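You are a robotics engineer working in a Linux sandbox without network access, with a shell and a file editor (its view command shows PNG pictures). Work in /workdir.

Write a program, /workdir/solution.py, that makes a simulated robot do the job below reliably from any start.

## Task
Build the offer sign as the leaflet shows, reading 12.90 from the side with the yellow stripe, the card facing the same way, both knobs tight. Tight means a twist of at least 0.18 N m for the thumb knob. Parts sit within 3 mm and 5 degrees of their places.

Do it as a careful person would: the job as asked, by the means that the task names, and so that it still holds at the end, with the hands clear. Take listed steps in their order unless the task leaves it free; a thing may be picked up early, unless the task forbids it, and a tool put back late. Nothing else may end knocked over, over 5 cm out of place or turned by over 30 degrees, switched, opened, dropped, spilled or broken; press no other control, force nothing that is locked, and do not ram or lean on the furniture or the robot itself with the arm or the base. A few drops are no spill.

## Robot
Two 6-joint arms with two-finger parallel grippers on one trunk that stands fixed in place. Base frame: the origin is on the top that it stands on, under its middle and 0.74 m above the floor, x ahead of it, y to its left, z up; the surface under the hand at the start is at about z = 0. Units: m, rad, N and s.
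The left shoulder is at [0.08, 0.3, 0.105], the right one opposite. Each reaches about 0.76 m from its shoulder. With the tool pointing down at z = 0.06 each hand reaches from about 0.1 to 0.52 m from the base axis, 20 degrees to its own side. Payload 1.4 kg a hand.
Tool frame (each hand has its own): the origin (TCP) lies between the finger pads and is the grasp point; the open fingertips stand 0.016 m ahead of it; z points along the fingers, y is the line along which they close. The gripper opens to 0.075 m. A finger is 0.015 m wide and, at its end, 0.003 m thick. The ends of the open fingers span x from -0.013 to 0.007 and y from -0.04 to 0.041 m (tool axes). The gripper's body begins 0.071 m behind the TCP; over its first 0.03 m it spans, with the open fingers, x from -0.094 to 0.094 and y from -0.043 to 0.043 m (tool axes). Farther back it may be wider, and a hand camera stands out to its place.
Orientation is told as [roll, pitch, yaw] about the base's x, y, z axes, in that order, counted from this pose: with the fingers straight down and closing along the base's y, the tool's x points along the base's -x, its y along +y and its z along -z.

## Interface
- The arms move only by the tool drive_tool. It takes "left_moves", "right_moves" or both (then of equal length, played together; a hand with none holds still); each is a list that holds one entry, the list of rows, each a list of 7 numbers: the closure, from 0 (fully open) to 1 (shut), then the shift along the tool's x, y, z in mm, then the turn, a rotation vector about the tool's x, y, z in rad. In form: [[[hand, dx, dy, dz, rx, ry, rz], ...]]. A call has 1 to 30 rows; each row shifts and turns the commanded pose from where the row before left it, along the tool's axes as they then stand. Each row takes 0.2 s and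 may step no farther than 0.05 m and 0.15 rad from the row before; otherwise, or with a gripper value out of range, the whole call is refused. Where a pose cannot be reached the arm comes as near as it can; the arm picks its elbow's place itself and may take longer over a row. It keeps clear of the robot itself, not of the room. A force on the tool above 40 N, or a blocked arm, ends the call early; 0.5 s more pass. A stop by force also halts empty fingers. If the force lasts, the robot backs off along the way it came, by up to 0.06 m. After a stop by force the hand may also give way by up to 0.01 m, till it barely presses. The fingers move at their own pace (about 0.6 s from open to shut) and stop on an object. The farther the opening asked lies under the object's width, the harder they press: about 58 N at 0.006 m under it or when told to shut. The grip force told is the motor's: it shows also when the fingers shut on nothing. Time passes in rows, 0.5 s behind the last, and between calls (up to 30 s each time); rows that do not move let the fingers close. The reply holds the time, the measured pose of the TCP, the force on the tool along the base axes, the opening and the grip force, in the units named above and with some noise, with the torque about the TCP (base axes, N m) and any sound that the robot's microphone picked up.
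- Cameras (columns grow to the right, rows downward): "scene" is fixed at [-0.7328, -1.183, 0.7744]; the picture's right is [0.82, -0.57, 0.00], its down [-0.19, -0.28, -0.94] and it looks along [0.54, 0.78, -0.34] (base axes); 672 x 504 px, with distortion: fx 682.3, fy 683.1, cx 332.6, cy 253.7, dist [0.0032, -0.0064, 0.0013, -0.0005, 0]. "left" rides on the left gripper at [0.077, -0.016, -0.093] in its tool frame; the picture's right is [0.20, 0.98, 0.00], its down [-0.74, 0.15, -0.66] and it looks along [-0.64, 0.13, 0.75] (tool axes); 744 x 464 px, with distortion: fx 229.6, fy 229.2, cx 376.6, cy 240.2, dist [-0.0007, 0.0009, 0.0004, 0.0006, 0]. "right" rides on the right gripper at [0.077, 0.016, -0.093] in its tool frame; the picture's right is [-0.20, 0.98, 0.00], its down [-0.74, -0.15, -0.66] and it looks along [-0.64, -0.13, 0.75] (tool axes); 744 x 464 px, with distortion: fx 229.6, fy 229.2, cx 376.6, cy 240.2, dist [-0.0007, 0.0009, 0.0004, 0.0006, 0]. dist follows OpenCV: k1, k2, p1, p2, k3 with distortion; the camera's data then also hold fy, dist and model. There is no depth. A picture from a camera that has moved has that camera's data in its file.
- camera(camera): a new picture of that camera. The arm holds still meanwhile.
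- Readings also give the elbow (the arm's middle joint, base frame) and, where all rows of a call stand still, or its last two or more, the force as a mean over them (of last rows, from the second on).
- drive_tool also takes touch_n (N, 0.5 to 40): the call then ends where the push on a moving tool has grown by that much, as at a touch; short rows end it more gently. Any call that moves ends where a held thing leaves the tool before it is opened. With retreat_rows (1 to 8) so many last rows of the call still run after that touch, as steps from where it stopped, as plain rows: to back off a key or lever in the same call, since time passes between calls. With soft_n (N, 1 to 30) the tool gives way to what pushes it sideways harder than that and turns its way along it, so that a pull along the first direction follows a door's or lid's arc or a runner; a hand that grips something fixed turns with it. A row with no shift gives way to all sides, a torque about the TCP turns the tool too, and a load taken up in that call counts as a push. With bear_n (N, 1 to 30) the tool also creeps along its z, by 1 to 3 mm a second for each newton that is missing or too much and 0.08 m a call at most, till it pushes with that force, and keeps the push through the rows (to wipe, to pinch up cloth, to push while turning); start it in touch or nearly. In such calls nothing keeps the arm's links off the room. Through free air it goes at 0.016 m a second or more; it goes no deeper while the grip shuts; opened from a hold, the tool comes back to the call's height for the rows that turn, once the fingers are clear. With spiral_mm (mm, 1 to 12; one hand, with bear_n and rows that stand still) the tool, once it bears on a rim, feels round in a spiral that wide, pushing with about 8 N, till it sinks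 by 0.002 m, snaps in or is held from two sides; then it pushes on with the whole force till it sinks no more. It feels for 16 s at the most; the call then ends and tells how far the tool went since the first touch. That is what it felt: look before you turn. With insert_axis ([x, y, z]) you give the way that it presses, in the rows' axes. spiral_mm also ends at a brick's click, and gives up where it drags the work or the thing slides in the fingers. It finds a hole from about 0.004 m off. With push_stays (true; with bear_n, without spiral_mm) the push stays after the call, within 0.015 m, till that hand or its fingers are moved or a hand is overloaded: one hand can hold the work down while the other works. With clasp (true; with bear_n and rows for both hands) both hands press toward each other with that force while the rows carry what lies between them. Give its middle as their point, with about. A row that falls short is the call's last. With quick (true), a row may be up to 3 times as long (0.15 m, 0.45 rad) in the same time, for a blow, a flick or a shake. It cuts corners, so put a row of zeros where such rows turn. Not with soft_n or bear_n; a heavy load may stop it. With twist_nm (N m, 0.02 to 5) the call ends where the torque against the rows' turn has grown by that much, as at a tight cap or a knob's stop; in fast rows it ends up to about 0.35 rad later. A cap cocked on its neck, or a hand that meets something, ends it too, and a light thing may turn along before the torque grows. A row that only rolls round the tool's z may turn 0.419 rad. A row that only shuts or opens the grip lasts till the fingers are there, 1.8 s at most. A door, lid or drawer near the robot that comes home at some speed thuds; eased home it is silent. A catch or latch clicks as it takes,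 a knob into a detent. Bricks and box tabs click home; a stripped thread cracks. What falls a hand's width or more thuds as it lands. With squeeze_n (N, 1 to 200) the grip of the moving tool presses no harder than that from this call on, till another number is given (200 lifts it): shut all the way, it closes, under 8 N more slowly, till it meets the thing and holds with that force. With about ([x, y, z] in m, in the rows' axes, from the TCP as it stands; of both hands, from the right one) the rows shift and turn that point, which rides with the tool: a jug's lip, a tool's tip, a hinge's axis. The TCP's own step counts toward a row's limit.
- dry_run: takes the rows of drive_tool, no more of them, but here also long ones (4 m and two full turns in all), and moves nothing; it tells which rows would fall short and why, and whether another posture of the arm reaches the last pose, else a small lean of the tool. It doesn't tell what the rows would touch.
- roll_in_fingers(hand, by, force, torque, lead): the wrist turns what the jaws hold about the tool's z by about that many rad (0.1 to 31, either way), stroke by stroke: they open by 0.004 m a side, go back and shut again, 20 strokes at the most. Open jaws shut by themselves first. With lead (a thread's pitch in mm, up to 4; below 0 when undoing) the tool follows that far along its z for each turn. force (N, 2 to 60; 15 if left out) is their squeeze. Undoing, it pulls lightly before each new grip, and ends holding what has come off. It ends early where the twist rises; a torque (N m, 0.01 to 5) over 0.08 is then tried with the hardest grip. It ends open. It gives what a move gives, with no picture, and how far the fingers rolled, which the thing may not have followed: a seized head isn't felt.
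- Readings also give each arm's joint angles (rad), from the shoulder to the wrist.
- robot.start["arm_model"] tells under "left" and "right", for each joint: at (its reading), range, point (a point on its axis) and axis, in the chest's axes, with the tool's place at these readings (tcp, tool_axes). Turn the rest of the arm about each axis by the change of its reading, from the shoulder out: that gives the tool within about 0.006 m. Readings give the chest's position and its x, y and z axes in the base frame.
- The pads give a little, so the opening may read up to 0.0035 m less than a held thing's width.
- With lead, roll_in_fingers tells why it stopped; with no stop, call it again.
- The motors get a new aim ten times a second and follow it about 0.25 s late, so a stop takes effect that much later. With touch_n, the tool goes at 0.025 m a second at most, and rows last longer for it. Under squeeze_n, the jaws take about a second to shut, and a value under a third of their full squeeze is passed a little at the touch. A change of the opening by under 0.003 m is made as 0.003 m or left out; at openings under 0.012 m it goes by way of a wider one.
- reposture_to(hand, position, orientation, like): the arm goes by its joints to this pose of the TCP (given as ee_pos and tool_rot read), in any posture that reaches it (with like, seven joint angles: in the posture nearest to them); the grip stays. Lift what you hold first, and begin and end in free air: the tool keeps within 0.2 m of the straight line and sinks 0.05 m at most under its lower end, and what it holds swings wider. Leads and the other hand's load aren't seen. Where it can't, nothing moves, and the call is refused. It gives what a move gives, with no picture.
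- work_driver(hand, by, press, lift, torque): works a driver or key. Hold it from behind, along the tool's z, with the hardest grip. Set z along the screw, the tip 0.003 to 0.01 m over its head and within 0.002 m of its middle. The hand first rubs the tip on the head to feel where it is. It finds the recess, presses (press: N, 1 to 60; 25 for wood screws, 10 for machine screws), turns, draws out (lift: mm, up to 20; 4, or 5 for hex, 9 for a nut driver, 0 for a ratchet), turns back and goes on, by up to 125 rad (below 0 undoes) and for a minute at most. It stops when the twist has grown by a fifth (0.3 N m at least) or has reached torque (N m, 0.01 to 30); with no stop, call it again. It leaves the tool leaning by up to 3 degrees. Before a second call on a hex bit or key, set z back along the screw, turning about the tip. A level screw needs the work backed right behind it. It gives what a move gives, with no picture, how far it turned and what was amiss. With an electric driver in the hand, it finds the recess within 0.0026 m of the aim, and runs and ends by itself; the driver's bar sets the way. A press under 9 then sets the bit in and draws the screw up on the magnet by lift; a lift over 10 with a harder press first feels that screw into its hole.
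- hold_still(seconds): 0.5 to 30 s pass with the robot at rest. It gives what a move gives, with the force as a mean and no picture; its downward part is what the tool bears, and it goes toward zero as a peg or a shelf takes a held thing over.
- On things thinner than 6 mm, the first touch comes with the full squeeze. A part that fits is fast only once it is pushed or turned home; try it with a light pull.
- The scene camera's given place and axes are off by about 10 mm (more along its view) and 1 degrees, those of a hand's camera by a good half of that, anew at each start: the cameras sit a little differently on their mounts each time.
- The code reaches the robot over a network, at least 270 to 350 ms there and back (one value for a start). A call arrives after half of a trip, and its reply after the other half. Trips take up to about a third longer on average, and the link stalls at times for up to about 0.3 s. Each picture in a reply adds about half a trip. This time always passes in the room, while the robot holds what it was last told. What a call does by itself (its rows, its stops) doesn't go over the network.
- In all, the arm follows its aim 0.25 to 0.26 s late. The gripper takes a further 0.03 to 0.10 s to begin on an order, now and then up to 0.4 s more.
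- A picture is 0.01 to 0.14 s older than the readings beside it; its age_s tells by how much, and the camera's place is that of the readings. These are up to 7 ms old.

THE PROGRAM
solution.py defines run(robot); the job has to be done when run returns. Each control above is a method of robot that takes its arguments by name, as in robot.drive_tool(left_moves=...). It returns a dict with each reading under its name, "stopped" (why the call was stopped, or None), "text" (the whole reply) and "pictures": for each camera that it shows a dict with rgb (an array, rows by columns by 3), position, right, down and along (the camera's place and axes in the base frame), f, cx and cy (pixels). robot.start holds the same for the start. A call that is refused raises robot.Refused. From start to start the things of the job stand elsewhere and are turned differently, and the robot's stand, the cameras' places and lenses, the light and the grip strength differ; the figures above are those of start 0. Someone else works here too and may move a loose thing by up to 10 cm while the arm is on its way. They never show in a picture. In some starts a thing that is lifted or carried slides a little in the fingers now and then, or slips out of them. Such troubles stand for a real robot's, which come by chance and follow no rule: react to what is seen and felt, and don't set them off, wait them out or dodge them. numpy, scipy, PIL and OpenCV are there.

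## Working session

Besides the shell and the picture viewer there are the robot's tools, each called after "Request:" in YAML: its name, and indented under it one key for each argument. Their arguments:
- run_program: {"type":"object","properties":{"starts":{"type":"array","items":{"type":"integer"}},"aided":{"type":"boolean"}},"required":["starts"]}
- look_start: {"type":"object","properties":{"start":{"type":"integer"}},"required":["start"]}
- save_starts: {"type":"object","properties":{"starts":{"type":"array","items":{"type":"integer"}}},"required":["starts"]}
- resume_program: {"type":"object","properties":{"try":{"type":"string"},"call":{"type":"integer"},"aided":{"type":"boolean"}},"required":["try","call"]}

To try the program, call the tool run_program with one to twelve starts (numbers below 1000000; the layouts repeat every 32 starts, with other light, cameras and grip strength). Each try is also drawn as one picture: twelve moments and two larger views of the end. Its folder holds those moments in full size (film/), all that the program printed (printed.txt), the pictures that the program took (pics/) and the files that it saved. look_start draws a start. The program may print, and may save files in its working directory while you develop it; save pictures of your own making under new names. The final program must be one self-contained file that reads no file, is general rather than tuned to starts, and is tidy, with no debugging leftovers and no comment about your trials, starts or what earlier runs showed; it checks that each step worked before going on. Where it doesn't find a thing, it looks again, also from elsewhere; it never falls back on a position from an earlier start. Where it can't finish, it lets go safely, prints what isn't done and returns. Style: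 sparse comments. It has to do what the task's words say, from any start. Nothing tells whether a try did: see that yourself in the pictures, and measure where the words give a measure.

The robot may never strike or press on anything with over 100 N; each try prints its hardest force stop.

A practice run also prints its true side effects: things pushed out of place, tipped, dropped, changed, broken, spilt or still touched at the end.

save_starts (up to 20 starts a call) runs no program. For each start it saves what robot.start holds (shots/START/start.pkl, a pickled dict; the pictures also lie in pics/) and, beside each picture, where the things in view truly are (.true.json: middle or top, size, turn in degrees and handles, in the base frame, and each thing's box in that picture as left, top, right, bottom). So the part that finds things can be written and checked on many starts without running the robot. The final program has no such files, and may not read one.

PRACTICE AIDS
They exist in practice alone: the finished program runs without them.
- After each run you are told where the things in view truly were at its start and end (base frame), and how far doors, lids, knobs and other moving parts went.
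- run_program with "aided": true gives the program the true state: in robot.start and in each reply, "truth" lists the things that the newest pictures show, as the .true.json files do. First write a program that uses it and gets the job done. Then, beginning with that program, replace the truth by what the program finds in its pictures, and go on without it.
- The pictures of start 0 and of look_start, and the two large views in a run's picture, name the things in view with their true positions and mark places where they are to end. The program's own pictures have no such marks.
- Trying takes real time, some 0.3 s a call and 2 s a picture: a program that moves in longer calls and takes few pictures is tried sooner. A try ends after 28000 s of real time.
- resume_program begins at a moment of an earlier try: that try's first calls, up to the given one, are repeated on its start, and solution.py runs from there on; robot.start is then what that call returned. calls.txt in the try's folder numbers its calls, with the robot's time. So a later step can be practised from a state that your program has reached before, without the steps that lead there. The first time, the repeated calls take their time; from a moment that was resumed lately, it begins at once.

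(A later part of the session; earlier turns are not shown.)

```bash
cd /workdir && cat src/m_handle.py
```

```text
# ---------------------------------------------------------------- picking up and putting down

IN_HAND = np.array([1.5, 0.3, 1.5, 10, 30, 10]) * 1e-3
SLIDING = np.array([6, 0.3, 6, 15, 130, 15]) * 1e-3
SEATED = np.array([1, 0.7, 1, 10, 5, 10]) * 1e-3
UNSEATED = np.array([2, 2, 4, 40, 25, 25]) * 1e-3
PADS = frame(TIP)
WIGGLES = 0.002, 0.0035, 0.005


def foot_points(shape):
    return grid([-0.5, 0.5], [0], [-0.5]) * shape.size


class Handler(Grasper):
    """Takes parts up and brings them to their seats, guided by the cameras."""

    def __init__(self, robot):
        super().__init__(robot)
        self.built, self.trusted, self.unread = set(), set(), set()
        self.tried, self.lost, self.watched_from, self.taken_from = [], [], [], None

    def stand_off(self, arm, T, lift):
        """A posture that keeps the tool by about lift above T."""
        inward = unit((arm.home - pos(T)) * [1, 1, 0])
        ways = np.array([EZ, EZ + 0.5 * inward, EZ + inward, 0.6 * EZ, 0.6 * EZ + inward, 0.3 * EZ])
        q = arm.solve(shifted(T, lift * ways))
        q = q[within_limits(q)]
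        q = q[self.clearance(arm, q, arm.gap, self.obstacles([arm.held]), self.load_of(arm)) > 0.015]
        return q[0] if len(q) else arm.solve(T)

    def loose_things(self):
        return [thing for thing in self.known() if not thing.arm and thing.T[2, 3] < LYING
                and thing not in (self.base, self.leaflet, *self.built, *self.stowed)]

    def check_table(self, arm, target):
        """Look whether the target, and the loose things about it, are still in their places."""
        loose = [thing for thing in self.loose_things()
                 if norm(pos(thing.T) - pos(target.T)) < 0.13 + thing.shape.size[0] / 2]
        picture = self.snap(arm)
        self.take_in(picture, skip=loose)
        places = {thing: pos(thing.T) for thing in loose}
        shares = {thing: self.locate(thing, [picture], thing.scatter(ON_TABLE)) for thing in loose}
        note("check", [min(shares[thing], default=-1) for thing in sorted(loose, key=lambda t: t is not target)], target)
        for thing in loose:
            gone = min(shares[thing], default=1) < (0.35 if thing is target else 0.2)
            if (gone or norm(pos(thing.T) - places[thing]) > 0.008) and thing not in self.trusted:
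                raise Astray(thing)

    def approach(self, arm, thing, grasp):
        """Bring the open fingers around a thing, looking at it on the way."""
        def entry():
            T = self.way_out(arm, thing, thing.T, thing.T @ grasp, arm.gap)
            if T is None:
                raise Trouble(f"no way in to the {thing.name}")
            return T

        self.go(arm, self.stand_off(arm, entry(), max(0.075 - apply(entry(), TIP)[2], 0.03)))
        self.check_table(arm, thing)
        self.go(arm, arm.solve(entry()))
        self.check_table(arm, thing)
        start = arm.tool()
        self.drive.line(arm, thing.T @ grasp, push=0)
        if norm(pos(arm.tool()) - pos(thing.T @ grasp)) > 0.011:
            self.drive.line(arm, start, push=0)
            raise Trouble(f"the hand does not get to the {thing.name}")

    def pinch(self, arm, thing, grasp, width):
        """Shut the fingers on the thing between them; False, with the hand drawn back, if they miss it."""
        self.look(arm)
        note("at", None, thing)
        for tolerance in (0.0012, 0.003):
            self.drive.settle(arm, thing.pose() @ grasp, TIP[None], tolerance, tries=3)
            note("residual", apply(inv(thing.pose() @ grasp), apply(arm.tool(), TIP)) - TIP, None)
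        self.drive.grip(arm, 0, 30 if thing in (self.card, *self.tiles) else 200)
        note("gap", arm.gap, None)
        if not max(width - 0.005, width / 3) < arm.gap < width + 0.003:
            self.drive.grip(arm, max(width, arm.gap) + OPENING)
            self.withdraw(arm, thing)
            return False
        slip = between(PADS, inv(arm.tool()) @ thing.pose() @ grasp @ PADS) * [1, 0, 1, 0, 1, 0]
        self.put(thing, nudged(PADS, slip) @ inv(grasp @ PADS), IN_HAND, arm, TIP)
        arm.held, arm.held_gap, self.watched_from = thing, arm.gap, []
        return True

    def fetch(self, thing, plan):
        arm = plan.arm
        self.tried.append((arm, thing.T @ plan.grasp))
        self.park(self.other(arm))
        self.drive.grip(arm, plan.width + OPENING)
        self.approach(arm, thing, plan.grasp)
        self.taken_from, lift = thing.T, self.lift_for(arm, thing)
        if not self.pinch(arm, thing, plan.grasp, plan.width):
            raise Astray(thing)
        self.stowed = [each for each in self.stowed if each is not thing]
        self.drive.line(arm, shifted(arm.tool(), lift))
        self.look(arm)
        note("lifted", None, thing)

    def hand_over(self, arm, meeting):
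        """Hold a thing out, let the other hand take it, and draw back."""
        thing, taker = arm.held, self.other(arm)
        self.go(arm, self.drive.reach(arm, [meeting.place() @ inv(thing.T)])[0])
        self.drive.grip(taker, meeting.width + OPENING)
        self.check_hold(arm)
        self.go(taker, self.drive.reach(taker, [thing.pose() @ meeting.grasp @ BACKING[-1]])[0])
        for backing in BACKING[[2, 0]]:
            self.check_hold(arm)
            self.drive.line(taker, thing.pose() @ meeting.grasp @ backing, push=0)
        if not self.pinch(taker, thing, meeting.grasp, meeting.width):
            raise Trouble(f"the {taker.name} hand misses the {thing.name}")
        arm.held = None
        self.drive.grip(arm, arm.gap + OPENING)
        self.drive.line(arm, arm.tool() @ BACKING[-1])
        self.park(arm)

    def watch(self, arm, seat):
        """Bring the other arm's camera to where it sees the held thing meet its seat.

        It looks across this arm's view, and at a second try across its own former view too.
        """
        thing, watcher = arm.held, self.other(arm)
        corners = grid([-0.5, 0, 0.5], [-0.5, 0.5], [-0.5, 0, 0.5]) * (thing.shape.size + 0.004)
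        points = np.vstack([apply(thing.pose(), corners), *apply(seat.poses()[[0, 1]], corners[::3] + 0.004 * EZ)])
        other_rays = unit(np.array([pos(arm.tool() @ arm.lens()), *self.watched_from]) - points.mean(0))

        def merit(shown, rays, q):
            ray = rays.mean(1)
            across = norm(np.cross(unit(ray)[:, None], other_rays)).min(1)
            return (3.5 * shown.mean(1) * ramp(norm(ray), 0.75, 0.2) * (0.3 + 0.7 * across)
                    * ramp(unit(ray)[:, 2], 1.2, 0.7) * ramp(pos(watcher.tool(q))[:, 2], 0.04, 0.16))

        centres, radii = arm.balls(self.drive.reach(arm, seat.poses()[[0, -1]] @ inv(thing.T)), FULL_GAP)
        taboo = [(frame(centre), np.full(3, radius))
                 for balls in centres for centre, radius in zip(balls, radii) if radius > 0.015]
        q, worth = self.viewpoint(watcher, points, merit, [thing], taboo)
        note("watch", worth, None)
        if worth > 0.3:
            self.visit(watcher, q)
            self.watched_from = [pos(watcher.tool() @ watcher.lens())]

    def look_with_both(self, arm, thing):
        """Measure a thing that is held, or has just been let go, with both cameras. Gives the shares that they find."""
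        keep(self, arm, thing)
        pictures = [self.snap(each) for each in (self.other(arm), arm)]
        pictures = [picture for picture in pictures if agreement(self.take_in(picture, skip=[thing])) > 0.45]
        if thing.arm:
            self.loosen(thing, thing.scatter(IN_HAND / 2, TIP))
        shares = self.locate(thing, pictures, thing.scatter(SLIDING, TIP) if thing.arm else thing.scatter(UNSEATED))
        if thing.arm and thing.shape.size[0] > 0.1 and min(shares, default=1) < 0.6:
            shares = self.locate(thing, pictures, thing.scatter(IN_HAND, TIP) + thing.lengthwise(0.045))
        note("both", shares, thing)
        return shares

    def check_hold(self, arm):
        """Measure the held thing. If it has slid far, its way has to be planned anew."""
        thing, pinched = arm.held, apply(inv(arm.held.T), TIP)
        self.look_with_both(arm, thing)
        if norm(apply(thing.T, pinched) - TIP) > 0.02:
            raise Trouble(f"the {thing.name} has slid in the fingers")

    def align(self, arm, seat):
        thing = arm.held
        points = foot_points(thing.shape)
        for _ in range(4):
            self.check_hold(arm)
            T = seat.poses()[0]
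            if norm((apply(thing.pose(), points) - apply(T, points)) * [1, 1, 0.3]).max() < 0.0009:
                break
            self.drive.settle(arm, T @ inv(thing.T), apply(thing.T, points), 0.0007)

    def above(self, arm, T):
        """How far the held thing's foot is above where it would be at T."""
        points = foot_points(arm.held.shape)
        return (apply(arm.held.pose(), points) - apply(T, points))[:, 2].mean()

    def wiggle(self, arm, T, radius, depth=0.004):
        """Circle the held thing about its place, bearing down lightly, so that it drops in where it fits."""
        thing = arm.held
        level = shifted(T, (self.above(arm, T) - depth) * EZ)
        angles = np.arange(29) * np.pi / 4 + RNG.uniform(0, 2 * np.pi)
        size = np.interp(np.arange(29), [0, 20, 24, 28], [0.2, 1, 1, 0]) * radius
        moves = np.zeros((29, 6))
        moves[:, :3] = size[:, None] * rot(2, angles)[..., 0] * [0.5 if thing in self.tiles else 1, 1, 1] @ axes(T).T
        moves[:, 5] = size * np.sin(0.37 * angles) * min(1 / thing.shape.size[0], 12)
        self.drive.follow(arm, self.drive.reach(arm, nudged(level, moves) @ inv(thing.T)), push=0, rest=1)

    def work_in(self, arm, T):
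        """Wiggle the held thing down to T, in wider circles while it does not sink, and against its drift."""
        lowest, misses, drift = self.above(arm, T), 0, np.zeros(3)
        while self.above(arm, T) > 0.003:
            if misses == len(WIGGLES):
                raise Trouble(f"the {arm.held.name} does not go in")
            drift = np.clip(drift + (pos(arm.held.pose()) - pos(T)) * [0.5, 0.5, 0], -0.003, 0.003)
            self.wiggle(arm, shifted(T, -drift), WIGGLES[misses])
            note(" wiggled", self.above(arm, T), arm.held)
            misses += 1
            if self.above(arm, T) < lowest - 0.0015:
                lowest, misses = self.above(arm, T), 0

    def lower(self, arm, seat):
        thing = arm.held
        for k in range(1, len(seat.path)):
            T = seat.poses()[k]
            self.drive.line(arm, shifted(T, -0.002 * EZ * (seat.path[k, 2] == 0)) @ inv(thing.T), 0.002, push=0)
            if seat.path[k, 0] != seat.path[k - 1, 0] and seat.path[k, 2] > 0:
                self.drive.settle(arm, T @ inv(thing.T), apply(thing.T, foot_points(thing.shape)), 0.0012, tries=3)
            note("down %.3f" % seat.path[k][2], self.above(arm, T), thing)
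            self.work_in(arm, T)

    def back_out(self, arm, seat):
        """Lift the held thing straight off a seat that it is on, and draw it out sideways if it comes in so."""
        way, offset = pos(seat.poses()[[0, -1]]) - pos(arm.held.pose())
        for step in (max(way[2], 0) * EZ, way * [1, 1, 0] * (seat.path[0, 1] != 0)):
            if norm(offset[:2]) < 0.02 and norm(step) > 0.002:
                self.drive.line(arm, shifted(arm.tool(), step), 0.003, push=0)

    def withdraw(self, arm, thing):
        T = self.way_out(arm, thing, thing.pose(), arm.tool(), arm.gap, alone=False)
        self.drive.line(arm, shifted(arm.tool(), -0.025 * arm.tool()[:3, 2]) if T is None else T)

    def unhand(self, arm, T, spread=ON_TABLE):
        self.put(arm.held, T, spread)
        arm.held = None

    def release(self, arm, T, spread):
        thing = arm.held
        self.unhand(arm, T, spread)
        self.drive.grip(arm, arm.gap + OPENING + 0.002)
        self.withdraw(arm, thing)

    def insert(self, arm, seat):
        """Put the held thing into its seat, let go, and see that it has stayed there."""
        thing = arm.held
        self.back_out(arm, seat)
        self.go(arm, self.stand_off(arm, seat.poses()[0] @ inv(thing.T), 0.025))
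        self.watch(arm, seat)
        self.check_hold(arm)
        self.go(arm, self.drive.reach(arm, [seat.poses()[0] @ inv(thing.T)])[0])
        self.align(arm, seat)
        self.lower(arm, seat)
        along = apply(inv(seat.place()), pos(thing.pose())) * EX if thing in self.tiles else np.zeros(3)
        self.release(arm, seat.place() @ frame(along), SEATED)
        for tile in self.built.intersection(self.tiles) if thing in self.tiles else ():
            self.loosen(tile, tile.lengthwise(0.0015))
        shares = self.look_with_both(arm, thing) or [0]
        if max(shares) < 0.72 and np.mean(shares) < (0.45 if thing in self.knobs else 0.55):
            raise Astray(thing)

    def set_down(self, arm, seat):
        thing = arm.held
        self.go(arm, self.stand_off(arm, seat.poses()[0] @ inv(thing.T), 0.02))
        self.watch(arm, seat)
        self.check_hold(arm)
        self.go(arm, self.drive.reach(arm, [seat.poses()[0] @ inv(thing.T)])[0])
        self.drive.line(arm, shifted(seat.poses()[-1], -0.002 * EZ) @ inv(thing.T), 0.003, push=0)
        self.release(arm, seat.place(), ON_TABLE)
        self.check_table(arm, thing)
```

```bash
cd /workdir && cat dev/lying.py; echo ------; cat dev/fall.py; echo -----; cat dev/r_res.py; grep -c . runs/039_start*/log.txt; grep -h "trouble\|STOP" runs/039_start*/log.txt runs/039_start*/printed.txt | cut -c1-120
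```

```text
exec(open('/workdir/dev/plans.py').read().split('for s,th in')[0])
what=sys.argv[1]
for s in sys.argv[2:]:
    j=job_for(layouts()[s],Builder);b=j.base
    if what!='post':
        for p,x in zip(j.posts,(-.1,.1)): p.T=b.T@place(POST,x)
        j.rails[0].T=b.T@place(TILE_RAIL)
        for m in '.29': j.tile[m].T=b.T@place(TILES[m],TILE_PLACES[m])
    if what=='knob':
        for m in '10': j.tile[m].T=b.T@place(TILES[m],TILE_PLACES[m])
        for t in (*j.rails,j.card): t.T=b.T@place(t.shape)
    thing,S={'tile':(j.tile['1'],tile_seats(j.rails[0],'1')),'knob':(j.knobs[0],knob_seats(b,-.1)),'post':(j.posts[0],post_seats(b,-.1)),'rail':(j.rails[1],rail_seats(b,CARD_RAIL,[0,.015]))}[what]
    if what=='rail':
        for m in '10': j.tile[m].T=b.T@place(TILES[m],TILE_PLACES[m])
    turns=rests_of(KNOB)[1:] if what=='knob' else stances_of(thing.shape)[1]
    spots=j.free_spots(thing,turns[turns[:,2,2]<.9]);spots=spots[norm(pos(spots)-pos(b.T))<.25]
    for T in spots[:4]:
        thing.T=T;o=['%s z%s'%(r1(apply(inv(b.T),pos(T))[:2]),np.round(T[2,:3],1))];t0=time.time()
        for _ in range(6):
            p=j.plan(thing,S);o.append(desc(p))
            if p is None or p.seat.final or isinstance(p.seat,Meeting): break
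            thing.T=p.seat.poses()[-1];o[-1]+=' up%.1f'%thing.T[2,2]
        print(s,'%.0fs'%(time.time()-t0),' > '.join(o),flush=True)
------
from rel import *
CUBE_TURNS = Rotation.create_group("O").as_matrix()
CUBE_TURNS = CUBE_TURNS[np.argsort(CUBE_TURNS[:, :, 2] @ [1, 2, 3])].reshape(6, 4, 3, 3)
P=dict(inner=.6,across=.5,base=.25,lo=25,hi=45);P.update(eval(os.environ.get('P','{}')))
class Traces:
    """How far each pixel of a picture is from an edge that no known thing explains, for each of eight slants."""

    def __init__(self, picture, view, known):
        self.picture, self.view = picture, view
        image = cv2.GaussianBlur(np.sqrt(picture.rgb.astype(np.float32) + 15), (0, 0), 0.8)
        dx, dy = (np.int16(20 * cv2.Sobel(image, -1, *order)) for order in ((1, 0), (0, 1)))
        edges = cv2.Canny(dx, dy, P['lo'], P['hi'], L2gradient=True) * view
        for thing in known:
            ends = picture.pixels(apply(inv(picture.pose()) @ thing.pose(), thing.shape.edges[:, :6].reshape(-1, 2, 3)))
            cv2.polylines(edges, ends.round().astype(np.int32), False, 0, 3)
        slant = np.angle(((dx + 1j * dy) ** 2).sum(-1)) / 2 + QUARTER
        blanks = [(edges == 0) | (abs(wrap(slant - k * np.pi / 8, np.pi)) > 0.33) for k in range(8)]
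        self.apart = np.float16([cv2.distanceTransform(np.uint8(blank), cv2.DIST_L2, 3).clip(0, 99) for blank in blanks])

    def match(self, shape, poses, slack):
        """For each pose: how much of the shape's edges lies within slack of the picture's, in lengths of its outline."""
        M = np.float32(inv(self.picture.pose()) @ poses)
        middles, runs, *faces, outline_only = np.split(shape.dashes, [3, 6, 9, 12], 1)
        first, second = (pos(inv(M)) @ face.T - (middles * face).sum(1) for face in faces)
        seen, runs = apply(M, middles), runs @ axes(M).swapaxes(-1, -2)
        runs = runs[..., :2] - seen[..., :2] * runs[..., 2:] / seen[..., 2:]
        outline = norm(runs) * (first * second < 0)
        inner = norm(runs) * ramp(np.minimum(first, second) / norm(seen), 0.05, 0.3) * (1 - outline_only.T)
        slants = np.round(np.arctan2(runs[..., 1], runs[..., 0]) * 8 / np.pi).astype(int)
        x, y = np.moveaxis(np.clip(self.picture.pixels(seen) + 0.5, 0, self.picture.last).astype(int), -1, 0)
        width = 1 + slack * self.picture.focal[0] / np.maximum(seen[..., 2], 0.05)
        along, across = (1 / (1 + (self.apart[(slants + turn) % 8, y, x] / width) ** 2) for turn in (0, 4))
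        found, shown = along - P['across'] * across, self.view[y, x]
        return ((found * outline + P['inner'] * (found - P['base']) * inner) * shown).sum(1) / ((outline * shown).sum(1) + 1e-3), (outline * shown).sum(1) / outline.sum(1)
def trace_score(shape,traces,slack,poses):
    fits,shown=np.moveaxis([t.match(shape,poses,slack) for t in traces],1,0)
    if shape.colour!=METAL:
        fits*=0.3+0.7*np.maximum([colour_match(t.picture,shape,poses,t.view)[0] for t in traces],0)
    return (fits*shown).sum(0)/(shown.sum(0)+1)*ramp(apply(poses,shape.boxes[0,:3]+shape.boxes[0,3:]*grid([-1,1],[-1,1],[-1,1]))[...,2].min(1),-.012,-.001)
def traces_of(self,pictures):
    low=[each for each in self.known() if each.pose()[2,3]<0.02]
    return {p:Traces(p,self.open_view(p,low),low) for p in pictures}
def trace(self,shape,poses,traces):
    near=[traces[p] for p in self.nearest_views(poses[0],traces,5)]
    spin=np.minimum(.012/norm(shape.size*(1-np.eye(3))),.35);T=poses[0]
    for slack,rounds in ((.003,(1.2,1,.6)),(.0004,(.6,.4,.25,.15,.1,.06))):
        T,s=climb(partial(trace_score,shape,near,slack),poses,block_diag(axes(T)*np.maximum(shape.size/12,.005),axes(T)*spin),rounds,6);poses=T[None]
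    return s,T
def rummage(self, shape, traces, centre, radius):
    N=20000
    spots=centre*[1,1,0]+RNG.uniform(-radius,radius,(N,3))*[1,1,0]+RNG.choice([0,0,.012,.024],(N,1))*EZ
    turns=exp_rot(RNG.normal(size=(N,3))*RNG.uniform(0,.3,(N,1)))@rot(2,RNG.uniform(0,2*np.pi,N))@RNG.choice(rests_of(shape),N)
    poses=shifted(shape.resting(turns),spots)
    scores=np.concatenate([trace_score(shape,traces.values(),.006,part) for part in np.array_split(poses,N//1000)])
    poses,hits=poses[np.argsort(-scores)],[]
    for _ in range(8):
        close=norm(pos(poses)-pos(poses[0]))<.02+shape.size.max()/8
        hits.append(trace(self,shape,poses[close][:30],traces));poses=poses[~close]
    return sorted(hits,key=lambda h:-h[0])
def turn(self,shape,T,traces):
    return sorted([trace(self,shape,T@frame(R=turns),traces) for turns in CUBE_TURNS],key=lambda h:-h[0])
if __name__=='__main__':
  for n in sys.argv[1:] or FALLEN:
    j=case(n);T,x=target(j);t=j.focus;B=t.T;t.T=None
    if B is not None and norm(pos(B)-pos(T))>.01: T=B
    c=pos(T)+RNG.uniform(-.07,.07,3);t0=time.time()
    f=lambda hits:' | '.join('%.2f e%.0f t%.0f'%(s,norm(pos(H)-pos(T))*1000,np.degrees(np.arccos(H[2,2])))+('' if B is None else '%+.0f'%(H[:3,2]@B[:3,2])) for s,H in hits)
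    print(n,t.name,'t%d'%x['tilt'],end=' ');hits=rummage(j,t.shape,traces_of(j,j.pictures[:6]),c,.17);false=[h for h in hits if norm(pos(h[1])-pos(T))>.05]
    h2=turn(j,t.shape,hits[0][1],traces_of(j,j.nearest_views(T,j.pictures,5)))
    print(f(hits[:1]+false[:1]),' => ',f(h2[:3]),'sup %.2f'%j.support(t,h2[0][1],j.pictures,STANDING*[1,1,5,3,3,1]),'%.0fs'%(time.time()-t0),flush=True)
-----
def run(robot):
    robot,job=resume('/workdir/runs/037_start200/fail.pkl',robot,Builder);robot.n=866
    for a in job.arms: job.drive.anchor(a,a.q)
    t=[k for k in job.knobs if k not in job.built][0];arm=job.arms[1];arm.closure=1
    job.put(t,frame(TIP*.8,DOWN),IN_HAND,arm);arm.held=t;job.lost=[t];job.tumbled=set()
    try: job.install(t,knob_seats(job.base,.1));print('DONE')
    except Exception as e: print('FAILED',repr(e));say(traceback.format_exc());dump(job,'fail.pkl')
    job.clear_hands()
runs/039_start201/log.txt:393
runs/039_start202/log.txt:382
runs/039_start203/log.txt:390
runs/039_start204/log.txt:358
runs/039_start205/log.txt:368
runs/039_start206/log.txt:442
runs/039_start207/log.txt:420
runs/039_start208/log.txt:396
runs/039_start209/log.txt:386
runs/039_start210/log.txt:374
runs/039_start211/log.txt:397
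runs/039_start230/log.txt:118
 584 trouble: the top rail is not where it was None top rail bel [-288.6, 303.3, 5.5] tilt [1.3, 1.7] yaw -124.7
 979 trouble: the knob is not where it was None knob bel [-63.1, -176.9, 10.1] tilt [0.3, -6.9] yaw 42.0
 208 trouble: the tile rail is not where it was None tile rail bel [-342.7, -156.2, 7.1] tilt [0.9, -0.3] yaw -103.0
 616 trouble: the card rail is not where it was None card rail bel [0.0, 0.0, 104.0] tilt [0.0, 0.0] yaw -0.0 err [0.0, 
 616 trouble: the card rail is not where it was None card rail bel [0.0, 0.0, 104.0] tilt [0.0, 0.0] yaw -0.0 err [0.0, 
 701 trouble: the top rail is not where it was None top rail bel [-140.7, 263.7, 5.7] tilt [-0.8, 0.3] yaw 4.1 err [-0.7
 542 trouble: the card rail is not where it was None card rail bel [-419.6, 136.9, 10.1] tilt [2.5, -6.6] yaw 3.5
 659 trouble: the knob is not where it was None knob bel [-394.6, 140.7, 9.9] tilt [1.3, 0.5] yaw 44.7
 294 trouble: the tile 2 is not where it was None tile 2 bel [-141.5, -118.3, 157.0] tilt [231.6, -195.8] yaw -98.5
 294 trouble: the tile 2 is not where it was None tile 2 bel [-141.5, -118.3, 157.0] tilt [231.6, -195.8] yaw -98.5
STOP 293 stopped in row 1 (left hand): the held thing left the tool; the commanded pose is now the measured one
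```

```bash
cd /workdir && for r in 033 034 035 037 039; do grep -H "left the tool" runs/${r}_start*/printed.txt | cut -c1-70; done; for r in 033 034 035 037 039; do grep -H "found" runs/${r}_start*/log.txt | cut -c1-170; done
```

```text
runs/037_start185/printed.txt:STOP 145 stopped in row 6 (left hand): t
runs/037_start200/printed.txt:STOP 865 stopped in row 25 (right hand):
runs/039_start230/printed.txt:STOP 293 stopped in row 1 (left hand): t
runs/033_start102/log.txt: 721 found None knob bel [-247.0, 44.4, 10.0] tilt [0.3, 0.2] yaw -158.2 err [-0.2, 1.3, 0.0] -29.2 t0
runs/033_start102/log.txt: 949 found None knob bel [-186.9, 395.7, 14.7] tilt [-788.9, 614.0] yaw -127.9 err [1.1, 1.1, 0.7] -0.9 t90
runs/033_start102/log.txt: 993 found None knob bel [-149.8, 382.5, 10.2] tilt [8.0, 41.8] yaw -165.4 err [0.1, 0.6, 0.2] 15.6 t0
runs/033_start104/log.txt: 717 found None top rail bel [-221.6, 326.7, 6.0] tilt [0.5, 0.3] yaw 23.1 err [-0.6, 0.7, -0.0] 0.1 t0
runs/033_start114/log.txt: 273 found None tile rail bel [-0.2, 0.2, 47.1] tilt [-2.8, -6.0] yaw -0.1 err [-0.2, 0.2, 0.1] -0.1 t0
runs/033_start116/log.txt: 217 found None tile rail bel [-264.7, 40.3, 7.0] tilt [-0.1, -1.0] yaw 167.0 err [-0.7, 0.3, -0.0] -0.0 t0
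runs/034_start128/log.txt: 555 found None card rail bel [-320.7, -14.0, 10.0] tilt [1.1, -0.0] yaw 71.7 err [-0.7, -0.0, 0.0] -0.3 t0
runs/034_start129/log.txt: 325 found None tile rail bel [0.5, -0.4, 47.1] tilt [-0.4, -4.8] yaw 0.2 err [0.5, -0.4, 0.1] 0.2 t0
runs/034_start132/log.txt: 141 found None top rail bel [-297.9, 330.6, 6.1] tilt [0.7, 0.5] yaw -127.6 err [-1.9, 0.6, 0.1] 0.4 t0
runs/034_start132/log.txt: 169 found None top rail bel [-233.7, 279.0, 6.0] tilt [-0.4, -0.6] yaw -102.5 err [-0.7, 2.0, -0.0] -0.5 t0
runs/034_start132/log.txt: 314 found None tile rail bel [1.0, -0.6, 47.0] tilt [2.1, -10.1] yaw 0.2 err [1.0, -0.6, 0.0] 0.2 t0
runs/034_start135/log.txt: 146 found None top rail bel [-131.4, 202.0, 6.0] tilt [0.0, 0.0] yaw -173.9 err [-1.4, 1.0, 0.0] 0.1 t0
runs/034_start139/log.txt: 501 found None card rail bel [-154.1, -162.8, 10.0] tilt [-0.1, 0.3] yaw 40.6 err [0.9, 0.2, -0.0] 0.6 t0
runs/034_start143/log.txt: 708 found None top rail bel [-141.2, 263.5, 6.0] tilt [-0.3, -0.0] yaw 4.1 err [-1.2, 0.5, -0.0] 0.1 t0
runs/035_start164/log.txt: 145 found None top rail bel [-254.7, 250.5, 6.0] tilt [-0.3, -0.7] yaw -119.9 err [-0.7, 0.5, 0.0] 0.1 t0
runs/035_start164/log.txt: 171 found None top rail bel [-226.4, 227.4, 5.9] tilt [-0.1, -0.4] yaw -104.8 err [-0.4, 0.4, -0.1] 0.2 t0
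runs/035_start167/log.txt: 154 found None top rail bel [-222.6, 173.5, 6.0] tilt [0.6, 0.1] yaw 10.9 err [-0.6, 0.5, 0.0] -0.1 t0
runs/035_start186/log.txt: 426 found None tile 2 bel [-162.8, -136.5, 7.8] tilt [250.3, -968.2] yaw 14.5 err [-0.8, -0.5, 0.8] -0.5 t90
runs/035_start191/log.txt: 657 found None top rail bel [-203.2, 67.8, 6.0] tilt [-0.4, 0.1] yaw -0.5 err [-0.2, -0.2, -0.0] 0.5 t0
runs/037_start185/log.txt: 174 found None top rail bel [-189.8, 311.2, 6.0] tilt [2.0, -1.3] yaw -17.9 err [-0.8, 1.2, 0.0] 0.1 t0
runs/037_start195/log.txt: 725 found None knob bel [-146.0, 121.6, 10.0] tilt [1.3, 0.0] yaw -20.4 err [-0.0, -0.4, 0.0] 12.6 t0
runs/037_start200/log.txt: 969 found None knob bel [262.5, -5.6, 12.6] tilt [-665.5, -141.3] yaw -78.1
runs/039_start205/log.txt: 601 found None top rail bel [-372.4, 326.6, 5.9] tilt [-0.1, -0.0] yaw -126.7 err [-0.4, -0.4, -0.1] 0.3 t0
runs/039_start206/log.txt:1000 found None knob bel [-122.7, -228.0, 10.0] tilt [0.1, -0.2] yaw 129.2 err [-0.7, -1.0, 0.0] -6.8 t0
runs/039_start207/log.txt: 229 found None tile rail bel [-355.0, -100.8, 7.0] tilt [0.4, -0.8] yaw 76.4 err [-1.0, 0.2, 0.0] 0.4 t0
runs/039_start207/log.txt: 634 found None card rail bel [0.1, -0.9, 104.1] tilt [-0.8, -0.8] yaw -0.0 err [0.1, -0.9, 0.1] -0.0 t0
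runs/039_start207/log.txt: 715 found None top rail bel [-140.7, 263.3, 6.0] tilt [0.0, 0.1] yaw 4.1 err [-0.7, 0.3, -0.0] 0.1 t0
runs/039_start208/log.txt: 556 found None card rail bel [-477.1, 204.8, 10.0] tilt [0.6, -0.9] yaw -176.9 err [-0.1, 0.8, -0.0] 0.1 t0
runs/039_start209/log.txt: 676 found None knob bel [-343.8, 127.2, 10.1] tilt [-0.2, 0.7] yaw -19.0 err [-0.8, -0.8, 0.1] -36.0 t0
runs/039_start230/log.txt: 321 found None tile 2 bel [-153.1, -21.3, 7.8] tilt [-182.6, 983.2] yaw 10.5 err [1.0, -0.1, 0.8] 0.5 t90
```

```bash
cd /workdir && export OMP_NUM_THREADS=1 && sed -n 1,40p dev/plans.py && cat > dev/cramp.py <<'E'
exec(open('/workdir/dev/plans.py').read().split('for s,th in')[0])
what=sys.argv[1];R=np.random.default_rng(5);tot=[0,0,0]
for s in sys.argv[2:]:
    j=job_for(layouts()[s],Builder);b=j.base
    if what!='post':
        for p,x in zip(j.posts,(-.1,.1)): p.T=b.T@place(POST,x)
        j.rails[0].T=b.T@place(TILE_RAIL)
        for m in '.29': j.tile[m].T=b.T@place(TILES[m],TILE_PLACES[m])
    if what=='knob':
        for m in '10': j.tile[m].T=b.T@place(TILES[m],TILE_PLACES[m])
        for t in (*j.rails,j.card): t.T=b.T@place(t.shape)
    thing,S={'tile':(j.tile['1'],tile_seats(j.rails[0],'1')),'knob':(j.knobs[0],knob_seats(b,-.1)),'post':(j.posts[0],post_seats(b,-.1)),'rail':(j.rails[1],rail_seats(b,CARD_RAIL,[0,.015]))}[what]
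    if what=='rail':
        for m in '10': j.tile[m].T=b.T@place(TILES[m],TILE_PLACES[m])
    turns={'knob':rests_of(KNOB),'tile':rests_of(thing.shape)[[1,1,1,2][:4 if what=='tile' else 0]]}.get(what,rests_of(thing.shape))
    N=3000
    spots=frame(pos(b.T)*[1,1,0]+R.normal(size=(N,3))*[.09,.09,0],rot(2,R.uniform(0,7,N)))@R.choice(thing.shape.resting(turns),N)
    room=gaps_to_boxes(apply(spots,thing.shape.rim),0,j.obstacles([thing])).min(1)
    ok=(room>0.001)&j.vacant(pos(spots),0.03);spots,room=spots[ok][:25],room[ok][:25]
    for T,r in zip(spots,room):
        thing.T=T;t0=time.time();j.least_room=GRAZING
        n=sum(np.isfinite(j.fetch_costs(a,thing)).sum() for a in j.arms);tot[0]+=1
        if n<4:
            tot[1]+=1;st=j.best_stroke(thing);tot[2]+=st is None
            print(s,r1(apply(inv(b.T),pos(T))[:2]),np.round(T[2,:3],1),'room',r1(r),'n',n,'stroke',None if st is None else (round(st.cost,1),st.press,r1((pos(st.poses[3])-pos(st.poses[1]))@axes(b.T))),'%.0fs'%(time.time()-t0),flush=True)
print(tot)
E
cd dev; python -c "
exec(open('/workdir/dev/plans.py').read().split('for s,th in')[0]);print(list(layouts()))"; timeout 500 python cramp.py tile 0 1 2 3
```

```text
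from lay import *
def desc(p):
    if p is None: return 'NONE'
    t=p.seat.poses()[-1]@p.grasp;z=t[:3,2];tilt=np.degrees(np.arccos(-z[2]))*np.sign(t[2,0]+1e-9)
    tip=apply(p.grasp,TIP)*1000
    if isinstance(p.seat,Meeting):
        T=p.seat.place();o=j.other(p.arm)
        return 'AIR %s%.1f w%d/%d tips %s %s angle %d room %.0f at %s'%(p.arm.name[0],p.cost,p.width*1000,p.seat.width*1000,np.round(tip),np.round(apply(p.seat.grasp,TIP)*1000),np.degrees(np.arccos(p.grasp[:3,2]@p.seat.grasp[:3,2])),1000*room_between((p.arm,o),T@np.array([p.grasp,p.seat.grasp]),np.array([p.width,p.seat.width])+OPENING),np.round(pos(T),2))
    return '%s%.1f w%d t%d (%d,%d)'%(p.arm.name[0],p.cost,p.width*1000,tilt,tip[0],tip[2])+(' d%d'%(1000*p.seat.path[-1][2]) if p.seat.path[-1][2] else '')+(' SIDE' if p.seat.path[0][1] else '')
def fake_rake(j,thing):
    st=j.best_stroke(thing)
    if not st: return 'NONE'
    c,a,ps,pr,pu=st;d=pos(ps[3])-pos(ps[1])
    txt=('TOP' if pr else 'HOOK')+str(r1(apply(inv(thing.T)@ps[1],TIP)))
    for e in (thing,*pu): e.T=shifted(e.T,.8*d)
    return txt+'RAKE %s c%.1f p%d len%d push%d'%(a.name[0],c,np.degrees(np.arccos(-ps[0,2,2])),1000*norm(d),len(pu))
for s,th in layouts().items():
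    if len(sys.argv)>1 and s not in sys.argv[1:]: continue
    j=job_for(th,Builder)
    for a in j.arms: a.cal[OFFSET,3]=float(os.environ.get('O4',0));a.cal[OFFSET,5]=float(os.environ.get('O6',0))*a.side
    out=[];t0=time.time();b=j.base
    for t in (*j.rails,*j.knobs):
        for _ in range(4):
            if t.T is None or j.in_reach_later(t): break
            p=j.plan(t,knob_seats(b,.1) if t in j.knobs else rail_seats(b,t.shape,[0]),by_table=True)
            if p: t.T=p.seat.poses()[-1]
            r=desc(p) if p else fake_rake(j,t);print('  early',t.name,r)
            if r=='NONE': break
    steps=[(j.posts[0],post_seats(b,-.1)),(j.posts[1],post_seats(b,.1)),(j.rails[0],rail_seats(b,TILE_RAIL,[0,.01,.02,.035,.06]))]
    steps+=[(j.tile[m],tile_seats(j.rails[0],m)) for m in '.2910']
    steps+=[(j.rails[1],rail_seats(b,CARD_RAIL,[0,.015])),(j.card,card_seats(j.rails[1])),(j.rails[2],rail_seats(b,TOP_RAIL,[0]))]
    steps+=[(k,knob_seats(b,x)) for k,x in zip(j.knobs,(-.1,.1))]
    for thing,S in steps:
        o=[]
        for _ in range(4):
            p=j.plan(thing,S);o.append(desc(p))
            if p is None:
                o[-1]=fake_rake(j,thing)
                if o[-1]=='NONE': break
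                continue
['0', '1', '2', '3', '4', '5', '6', '7', '8', '9', '30', '11', '12', '13', '16', '18', '19', '20', '10', '14', '15', '17', '21', '22', '23', '24', '25', '26', '27', '28', '29', '31']
0 [119.2, -72.2] [ 0. -1.  0.] room 1.9 n 0 stroke (np.float64(2.1), 0, [144.5, -32.1, 0.0]) 1s
0 [108.1, -116.9] [ 0. -1.  0.] room 7.3 n 0 stroke None 1s
0 [-37.9, -102.2] [ 0. -1.  0.] room 13.0 n 0 stroke None 1s
0 [-55.3, -114.5] [-1.  0.  0.] room 11.0 n 0 stroke None 0s
0 [-19.7, -82.3] [-1.  0.  0.] room 8.4 n 0 stroke None 0s
0 [51.6, -88.2] [ 0. -1.  0.] room 13.6 n 0 stroke None 1s
0 [215.8, 77.2] [ 0. -1.  0.] room 10.2 n 2 stroke None 0s
1 [-35.9, -65.4] [ 0. -1.  0.] room 1.4 n 0 stroke None 1s
2 [-16.4, -115.3] [ 0. -1.  0.] room 10.8 n 1 stroke None 1s
2 [33.2, -97.2] [ 0. -1.  0.] room 23.6 n 0 stroke None 1s
2 [6.5, -112.5] [ 0. -1.  0.] room 12.6 n 0 stroke None 0s
2 [56.0, 70.6] [ 0. -1.  0.] room 5.3 n 0 stroke None 0s
2 [47.0, -110.5] [-1.  0.  0.] room 3.6 n 0 stroke None 0s
2 [41.2, -106.8] [ 0. -1.  0.] room 17.8 n 0 stroke None 1s
2 [25.9, -82.4] [ 0. -1.  0.] room 5.2 n 0 stroke None 0s
2 [77.0, -92.0] [-1.  0.  0.] room 18.1 n 0 stroke (np.float64(6.5), 4, [34.5, -5.9, 0.0]) 1s
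3 [-39.1, -129.7] [ 0. -1.  0.] room 35.0 n 2 stroke (np.float64(0.9), 0, [131.2, -27.3, 0.0]) 2s
3 [-91.4, -167.6] [ 0. -1.  0.] room 4.2 n 3 stroke None 0s
[100, 18, 15]
```

```bash
cd /workdir && export OMP_NUM_THREADS=1 && rm -rf bak/src_039 && cp -r src bak/src_039 && python - <<'E'
import sys; sys.path.insert(0,'tools')
from ed import *
rep('k_grasp','''            yield rot(2, QUARTER), centre, half[[1, 0, 2]], grid([-0.003, 0, 0.003], [0], heights)
''','''            yield rot(2, QUARTER), centre, half[[1, 0, 2]], grid([-0.003, 0, 0.003], [0], heights)
            yield rot(0, QUARTER), centre, half[[0, 2, 1]], grid(spaced(2 * half[0], 0.011, 1), [0], [-0.003, 0, 0.003])
''',1)
E
cd dev; timeout 500 python cramp.py tile 0 1 2 3; timeout 500 python cramp.py knob 0 1 2 3; cat ../src/h_plan.py | sed -n 1,120p
```

```text
0 [108.1, -116.9] [ 0. -1.  0.] room 7.3 n 0 stroke None 1s
0 [-37.9, -102.2] [ 0. -1.  0.] room 13.0 n 1 stroke None 1s
0 [51.6, -88.2] [ 0. -1.  0.] room 13.6 n 0 stroke None 1s
2 [-16.4, -115.3] [ 0. -1.  0.] room 10.8 n 1 stroke None 1s
2 [33.2, -97.2] [ 0. -1.  0.] room 23.6 n 0 stroke None 1s
2 [6.5, -112.5] [ 0. -1.  0.] room 12.6 n 0 stroke None 1s
2 [47.0, -110.5] [-1.  0.  0.] room 3.6 n 0 stroke None 0s
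2 [41.2, -106.8] [ 0. -1.  0.] room 17.8 n 0 stroke None 1s
2 [25.9, -82.4] [ 0. -1.  0.] room 5.2 n 0 stroke None 0s
[100, 9, 9]
0 [-37.9, -102.2] [0.  0.7 0.7] room 25.0 n 0 stroke None 1s
0 [-43.1, 171.1] [0. 1. 0.] room 1.5 n 0 stroke None 0s
0 [82.7, 63.9] [ 0.  0. -1.] room 2.7 n 1 stroke None 0s
0 [-81.7, -87.7] [0. 1. 0.] room 3.7 n 1 stroke (np.float64(2.4), 0, [87.8, -5.3, 0.0]) 1s
0 [1.3, 168.9] [0. 1. 0.] room 4.7 n 0 stroke None 0s
1 [-28.8, 63.6] [ 0.  0. -1.] room 2.9 n 2 stroke None 0s
1 [65.2, 144.3] [ 0.  0. -1.] room 1.9 n 1 stroke None 1s
2 [-18.5, 75.2] [0.  0.7 0.7] room 9.2 n 0 stroke None 0s
2 [27.7, -132.7] [0. 0. 1.] room 4.5 n 0 stroke None 1s
2 [6.5, -112.5] [0.  0.7 0.7] room 21.7 n 0 stroke None 1s
2 [-77.8, 72.0] [ 0.  0. -1.] room 4.5 n 0 stroke None 0s
2 [-2.1, 82.6] [0. 1. 0.] room 6.6 n 0 stroke None 0s
2 [-42.8, 78.3] [0. 0. 1.] room 4.7 n 0 stroke None 0s
2 [103.2, -141.1] [0. 0. 1.] room 4.5 n 0 stroke None 1s
2 [20.4, 68.0] [0. 1. 0.] room 9.6 n 2 stroke None 0s
[100, 15, 14]
# ---------------------------------------------------------------- keeping clear

# The walls and the neighbouring kit, and what is assumed until the table has been looked over,
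# all in the frame of the sign's base.
SURROUNDINGS = [block((-2, 2), (0.48, 1.5), (-0.1, 1)), block((-2, -0.87), (-1, 1), (-0.1, 1)),
                block((0.585, 1.6), (-0.08, 0.5), (-0.1, 0.08)), block((0.75, 1.6), (0.2, 0.5), (-0.1, 0.27))]
UNSEEN = [block((-0.8, 0.8), (-0.12, 0.5), (-0.1, 0.165)), block((-0.3, 0.8), (0.26, 0.5), (-0.1, 0.26))]
SHOULDERS = [block((0.01, 0.11), (y - 0.05, y + 0.05), (0.03, 0.16)) for y in (0.3, -0.3)]
# The robot may refuse to bring these balls together.
HAND_BULK = np.array([[-0.028, 0, -0.052, 0.09], [0.075, -0.028, -0.12, 0.03]])
ARM_FEET = grid([0.035], [0.3, -0.3], [0.03], [0.1])
LEVERS = np.array([0.4, 0.4, 0.35, 0.22, 0.2, 0.13])
LOW_THINGS = block((-1, 1), (-1, 1), (-0.1, 0.045))
ROOMY = 0.035
PARK = np.array([1.0, -0.45, 1.4, 1.3, 0, 0])


def mirrored(arm, q):
    """A posture of the left arm, as this arm takes it."""
    return q * [arm.side, 1, 1, 1, arm.side, arm.side]


def gaps_to_boxes(centres, radii, boxes):
    """How far each ball stays from all boxes, up to ROOMY."""
    points, radii = centres.reshape(-1, 3), np.broadcast_to(radii, centres.shape[:-1]).ravel()
    order, gaps = np.argsort(points[:, 2] - radii), np.full(len(points), ROOMY)
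    points, radii = points[order], radii[order]
    lowest, reach = points[:, 2] - radii - ROOMY, radii.max() + ROOMY
    low, high = points.min(0) - reach, points.max(0) + reach
    for T, half in boxes:
        extent = abs(axes(T)) @ half
        if (pos(T) + extent > low).all() and (pos(T) - extent < high).all():
            n = np.searchsorted(lowest, T[2, 3] + extent[2])
            outside = abs((points[:n] - pos(T)) @ axes(T)) - half
            depth = np.minimum(np.maximum(np.maximum(outside[:, 0], outside[:, 1]), outside[:, 2]), 0)
            gaps[:n] = np.minimum(gaps[:n], norm(np.maximum(outside, 0)) + depth - radii[:n])
    return gaps[np.argsort(order)].reshape(centres.shape[:-1])


def gaps_to_balls(centres, radii, others, other_radii):
    square = ((centres ** 2).sum(-1)[..., None] + (others ** 2).sum(-1)[..., None, :]
              - 2 * centres @ others.swapaxes(-1, -2))
    return (np.sqrt(np.maximum(square, 0)) - other_radii).min(-1) - radii


def gap_to_feet(arm, q):
    bulk = apply(arm.tool(q), HAND_BULK[:, :3] * [1, arm.side, 1])
    return gaps_to_balls(bulk, HAND_BULK[:, 3], ARM_FEET[:, :3], ARM_FEET[:, 3]).min(1)


def posture_pool(arm):
    """Random postures in which the hand is ahead of the robot and points downward, and the arm leans on its shoulder."""
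    pool = []
    for q in RNG.uniform([-2, -0.9, 0.5, -1.2, -1.3, -1.95], [2, 1.6, 2.7, 1.47, 1.3, 1.95], (25, 10000, 6)):
        tool = shifted(chain(q)[2], arm.home)
        q = q[(tool[:, 2, 3] > 0.06) & (tool[:, 2, 3] < 0.42) & (tool[:, 2, 2] < -0.2) & (tool[:, 0, 3] > 0)]
        pool.append(q[weight_torque(q)[:, 1] > 0.5])
    return np.vstack(pool)[:25000]


class Planner(Sight):
    """Works out postures and paths that keep the arms clear of everything known."""

    def __init__(self):
        super().__init__()
        self.base = self.add("base", BASE)
        self.unseen = UNSEEN
        self.pools = {arm: posture_pool(arm) for arm in self.arms}
        self.windows = {}

    def other(self, arm):
        return self.arms[arm is self.arms[0]]

    def obstacles(self, skip=()):
        if self.base.T is None:
            return list(FIXTURES)
        return self.boxes(skip) + SHOULDERS + [(self.base.T @ T, half) for T, half in SURROUNDINGS + self.unseen]

    def gaps(self, arm, q, gap, groups, load=None, working=False, alone=False):
        """For each posture the gaps to groups of boxes, the table, the arm itself, the arms' feet and the other arm.

        load is a carried thing's points in the tool's frame. At work the fingers' gaps count
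        for more than they are. Alone, the other arm is taken to be parked.
        """
        if not len(q):
            return np.zeros((0, len(groups) + 4))
        if len(q) > 400:
            gap = np.broadcast_to(gap, len(q))
            return np.vstack([self.gaps(arm, q[k], gap[k], groups, load, working, alone)
                              for k in np.array_split(np.arange(len(q)), len(q) // 300 + 1)])
        centres, radii = arm.balls(q, gap)
        fingers = 2 * len(FINGER)
        radii = radii + np.r_[np.zeros(fingers + len(PALM)), np.full(LIMB_BALLS, 0.006)]
        upper, upper_radii = centres[:, -LIMB_BALLS:][:, :4], radii[-LIMB_BALLS:][:4]
        hand = np.arange(len(radii) - LIMB_BALLS)
        if load is not None:
            centres = np.concatenate([apply(arm.tool(q), load), centres], 1)
            radii, hand = np.r_[np.zeros(len(load)), radii], np.arange(len(hand) + len(load))
        rest = np.r_[hand, len(hand) + np.arange(2, LIMB_BALLS)]
        deft = working * (rest < fingers)
        columns = [(gaps_to_boxes(centres[:, rest], radii[rest], boxes) * (1 + 1.2 * deft)).min(1) for boxes in groups]
        columns += [((centres[:, rest, 2] - radii[rest]) * (1 + 5 * deft)).min(1),
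                    gaps_to_balls(centres[:, hand[::3]], radii[hand[::3]], upper, upper_radii).min(1),
                    0.02 + gap_to_feet(arm, q) / 3 if working else gap_to_feet(arm, q),
                    self.gap_to_arm(self.other(arm), centres, radii, alone)]
        return np.stack(columns, 1)

    def gap_to_arm(self, arm, centres, radii, parked):
        balls, sizes = arm.balls(mirrored(arm, PARK) if parked else arm.q, arm.gap)
        near = ((centres > balls.min(0) - 0.14) & (centres < balls.max(0) + 0.14)).all(-1).any(1)
        gaps, kept = np.full(len(centres), ROOMY), np.r_[0:2 * len(FINGER):4, 2 * len(FINGER):len(sizes)]
        balls, sizes = balls[kept], sizes[kept]
        if arm.held and not parked:
            carried = apply(arm.tool(), self.load_of(arm))[::2]
            balls, sizes = np.vstack([balls, carried]), np.r_[sizes, np.zeros(len(carried))]
        gaps[near] = gaps_to_balls(centres[near], radii, balls, sizes).min(1) - 0.015
        return gaps

    def clearance(self, arm, q, gap, boxes, load=None, working=False, alone=False):
        return self.gaps(arm, q, gap, [boxes], load, working, alone).min(1)
```

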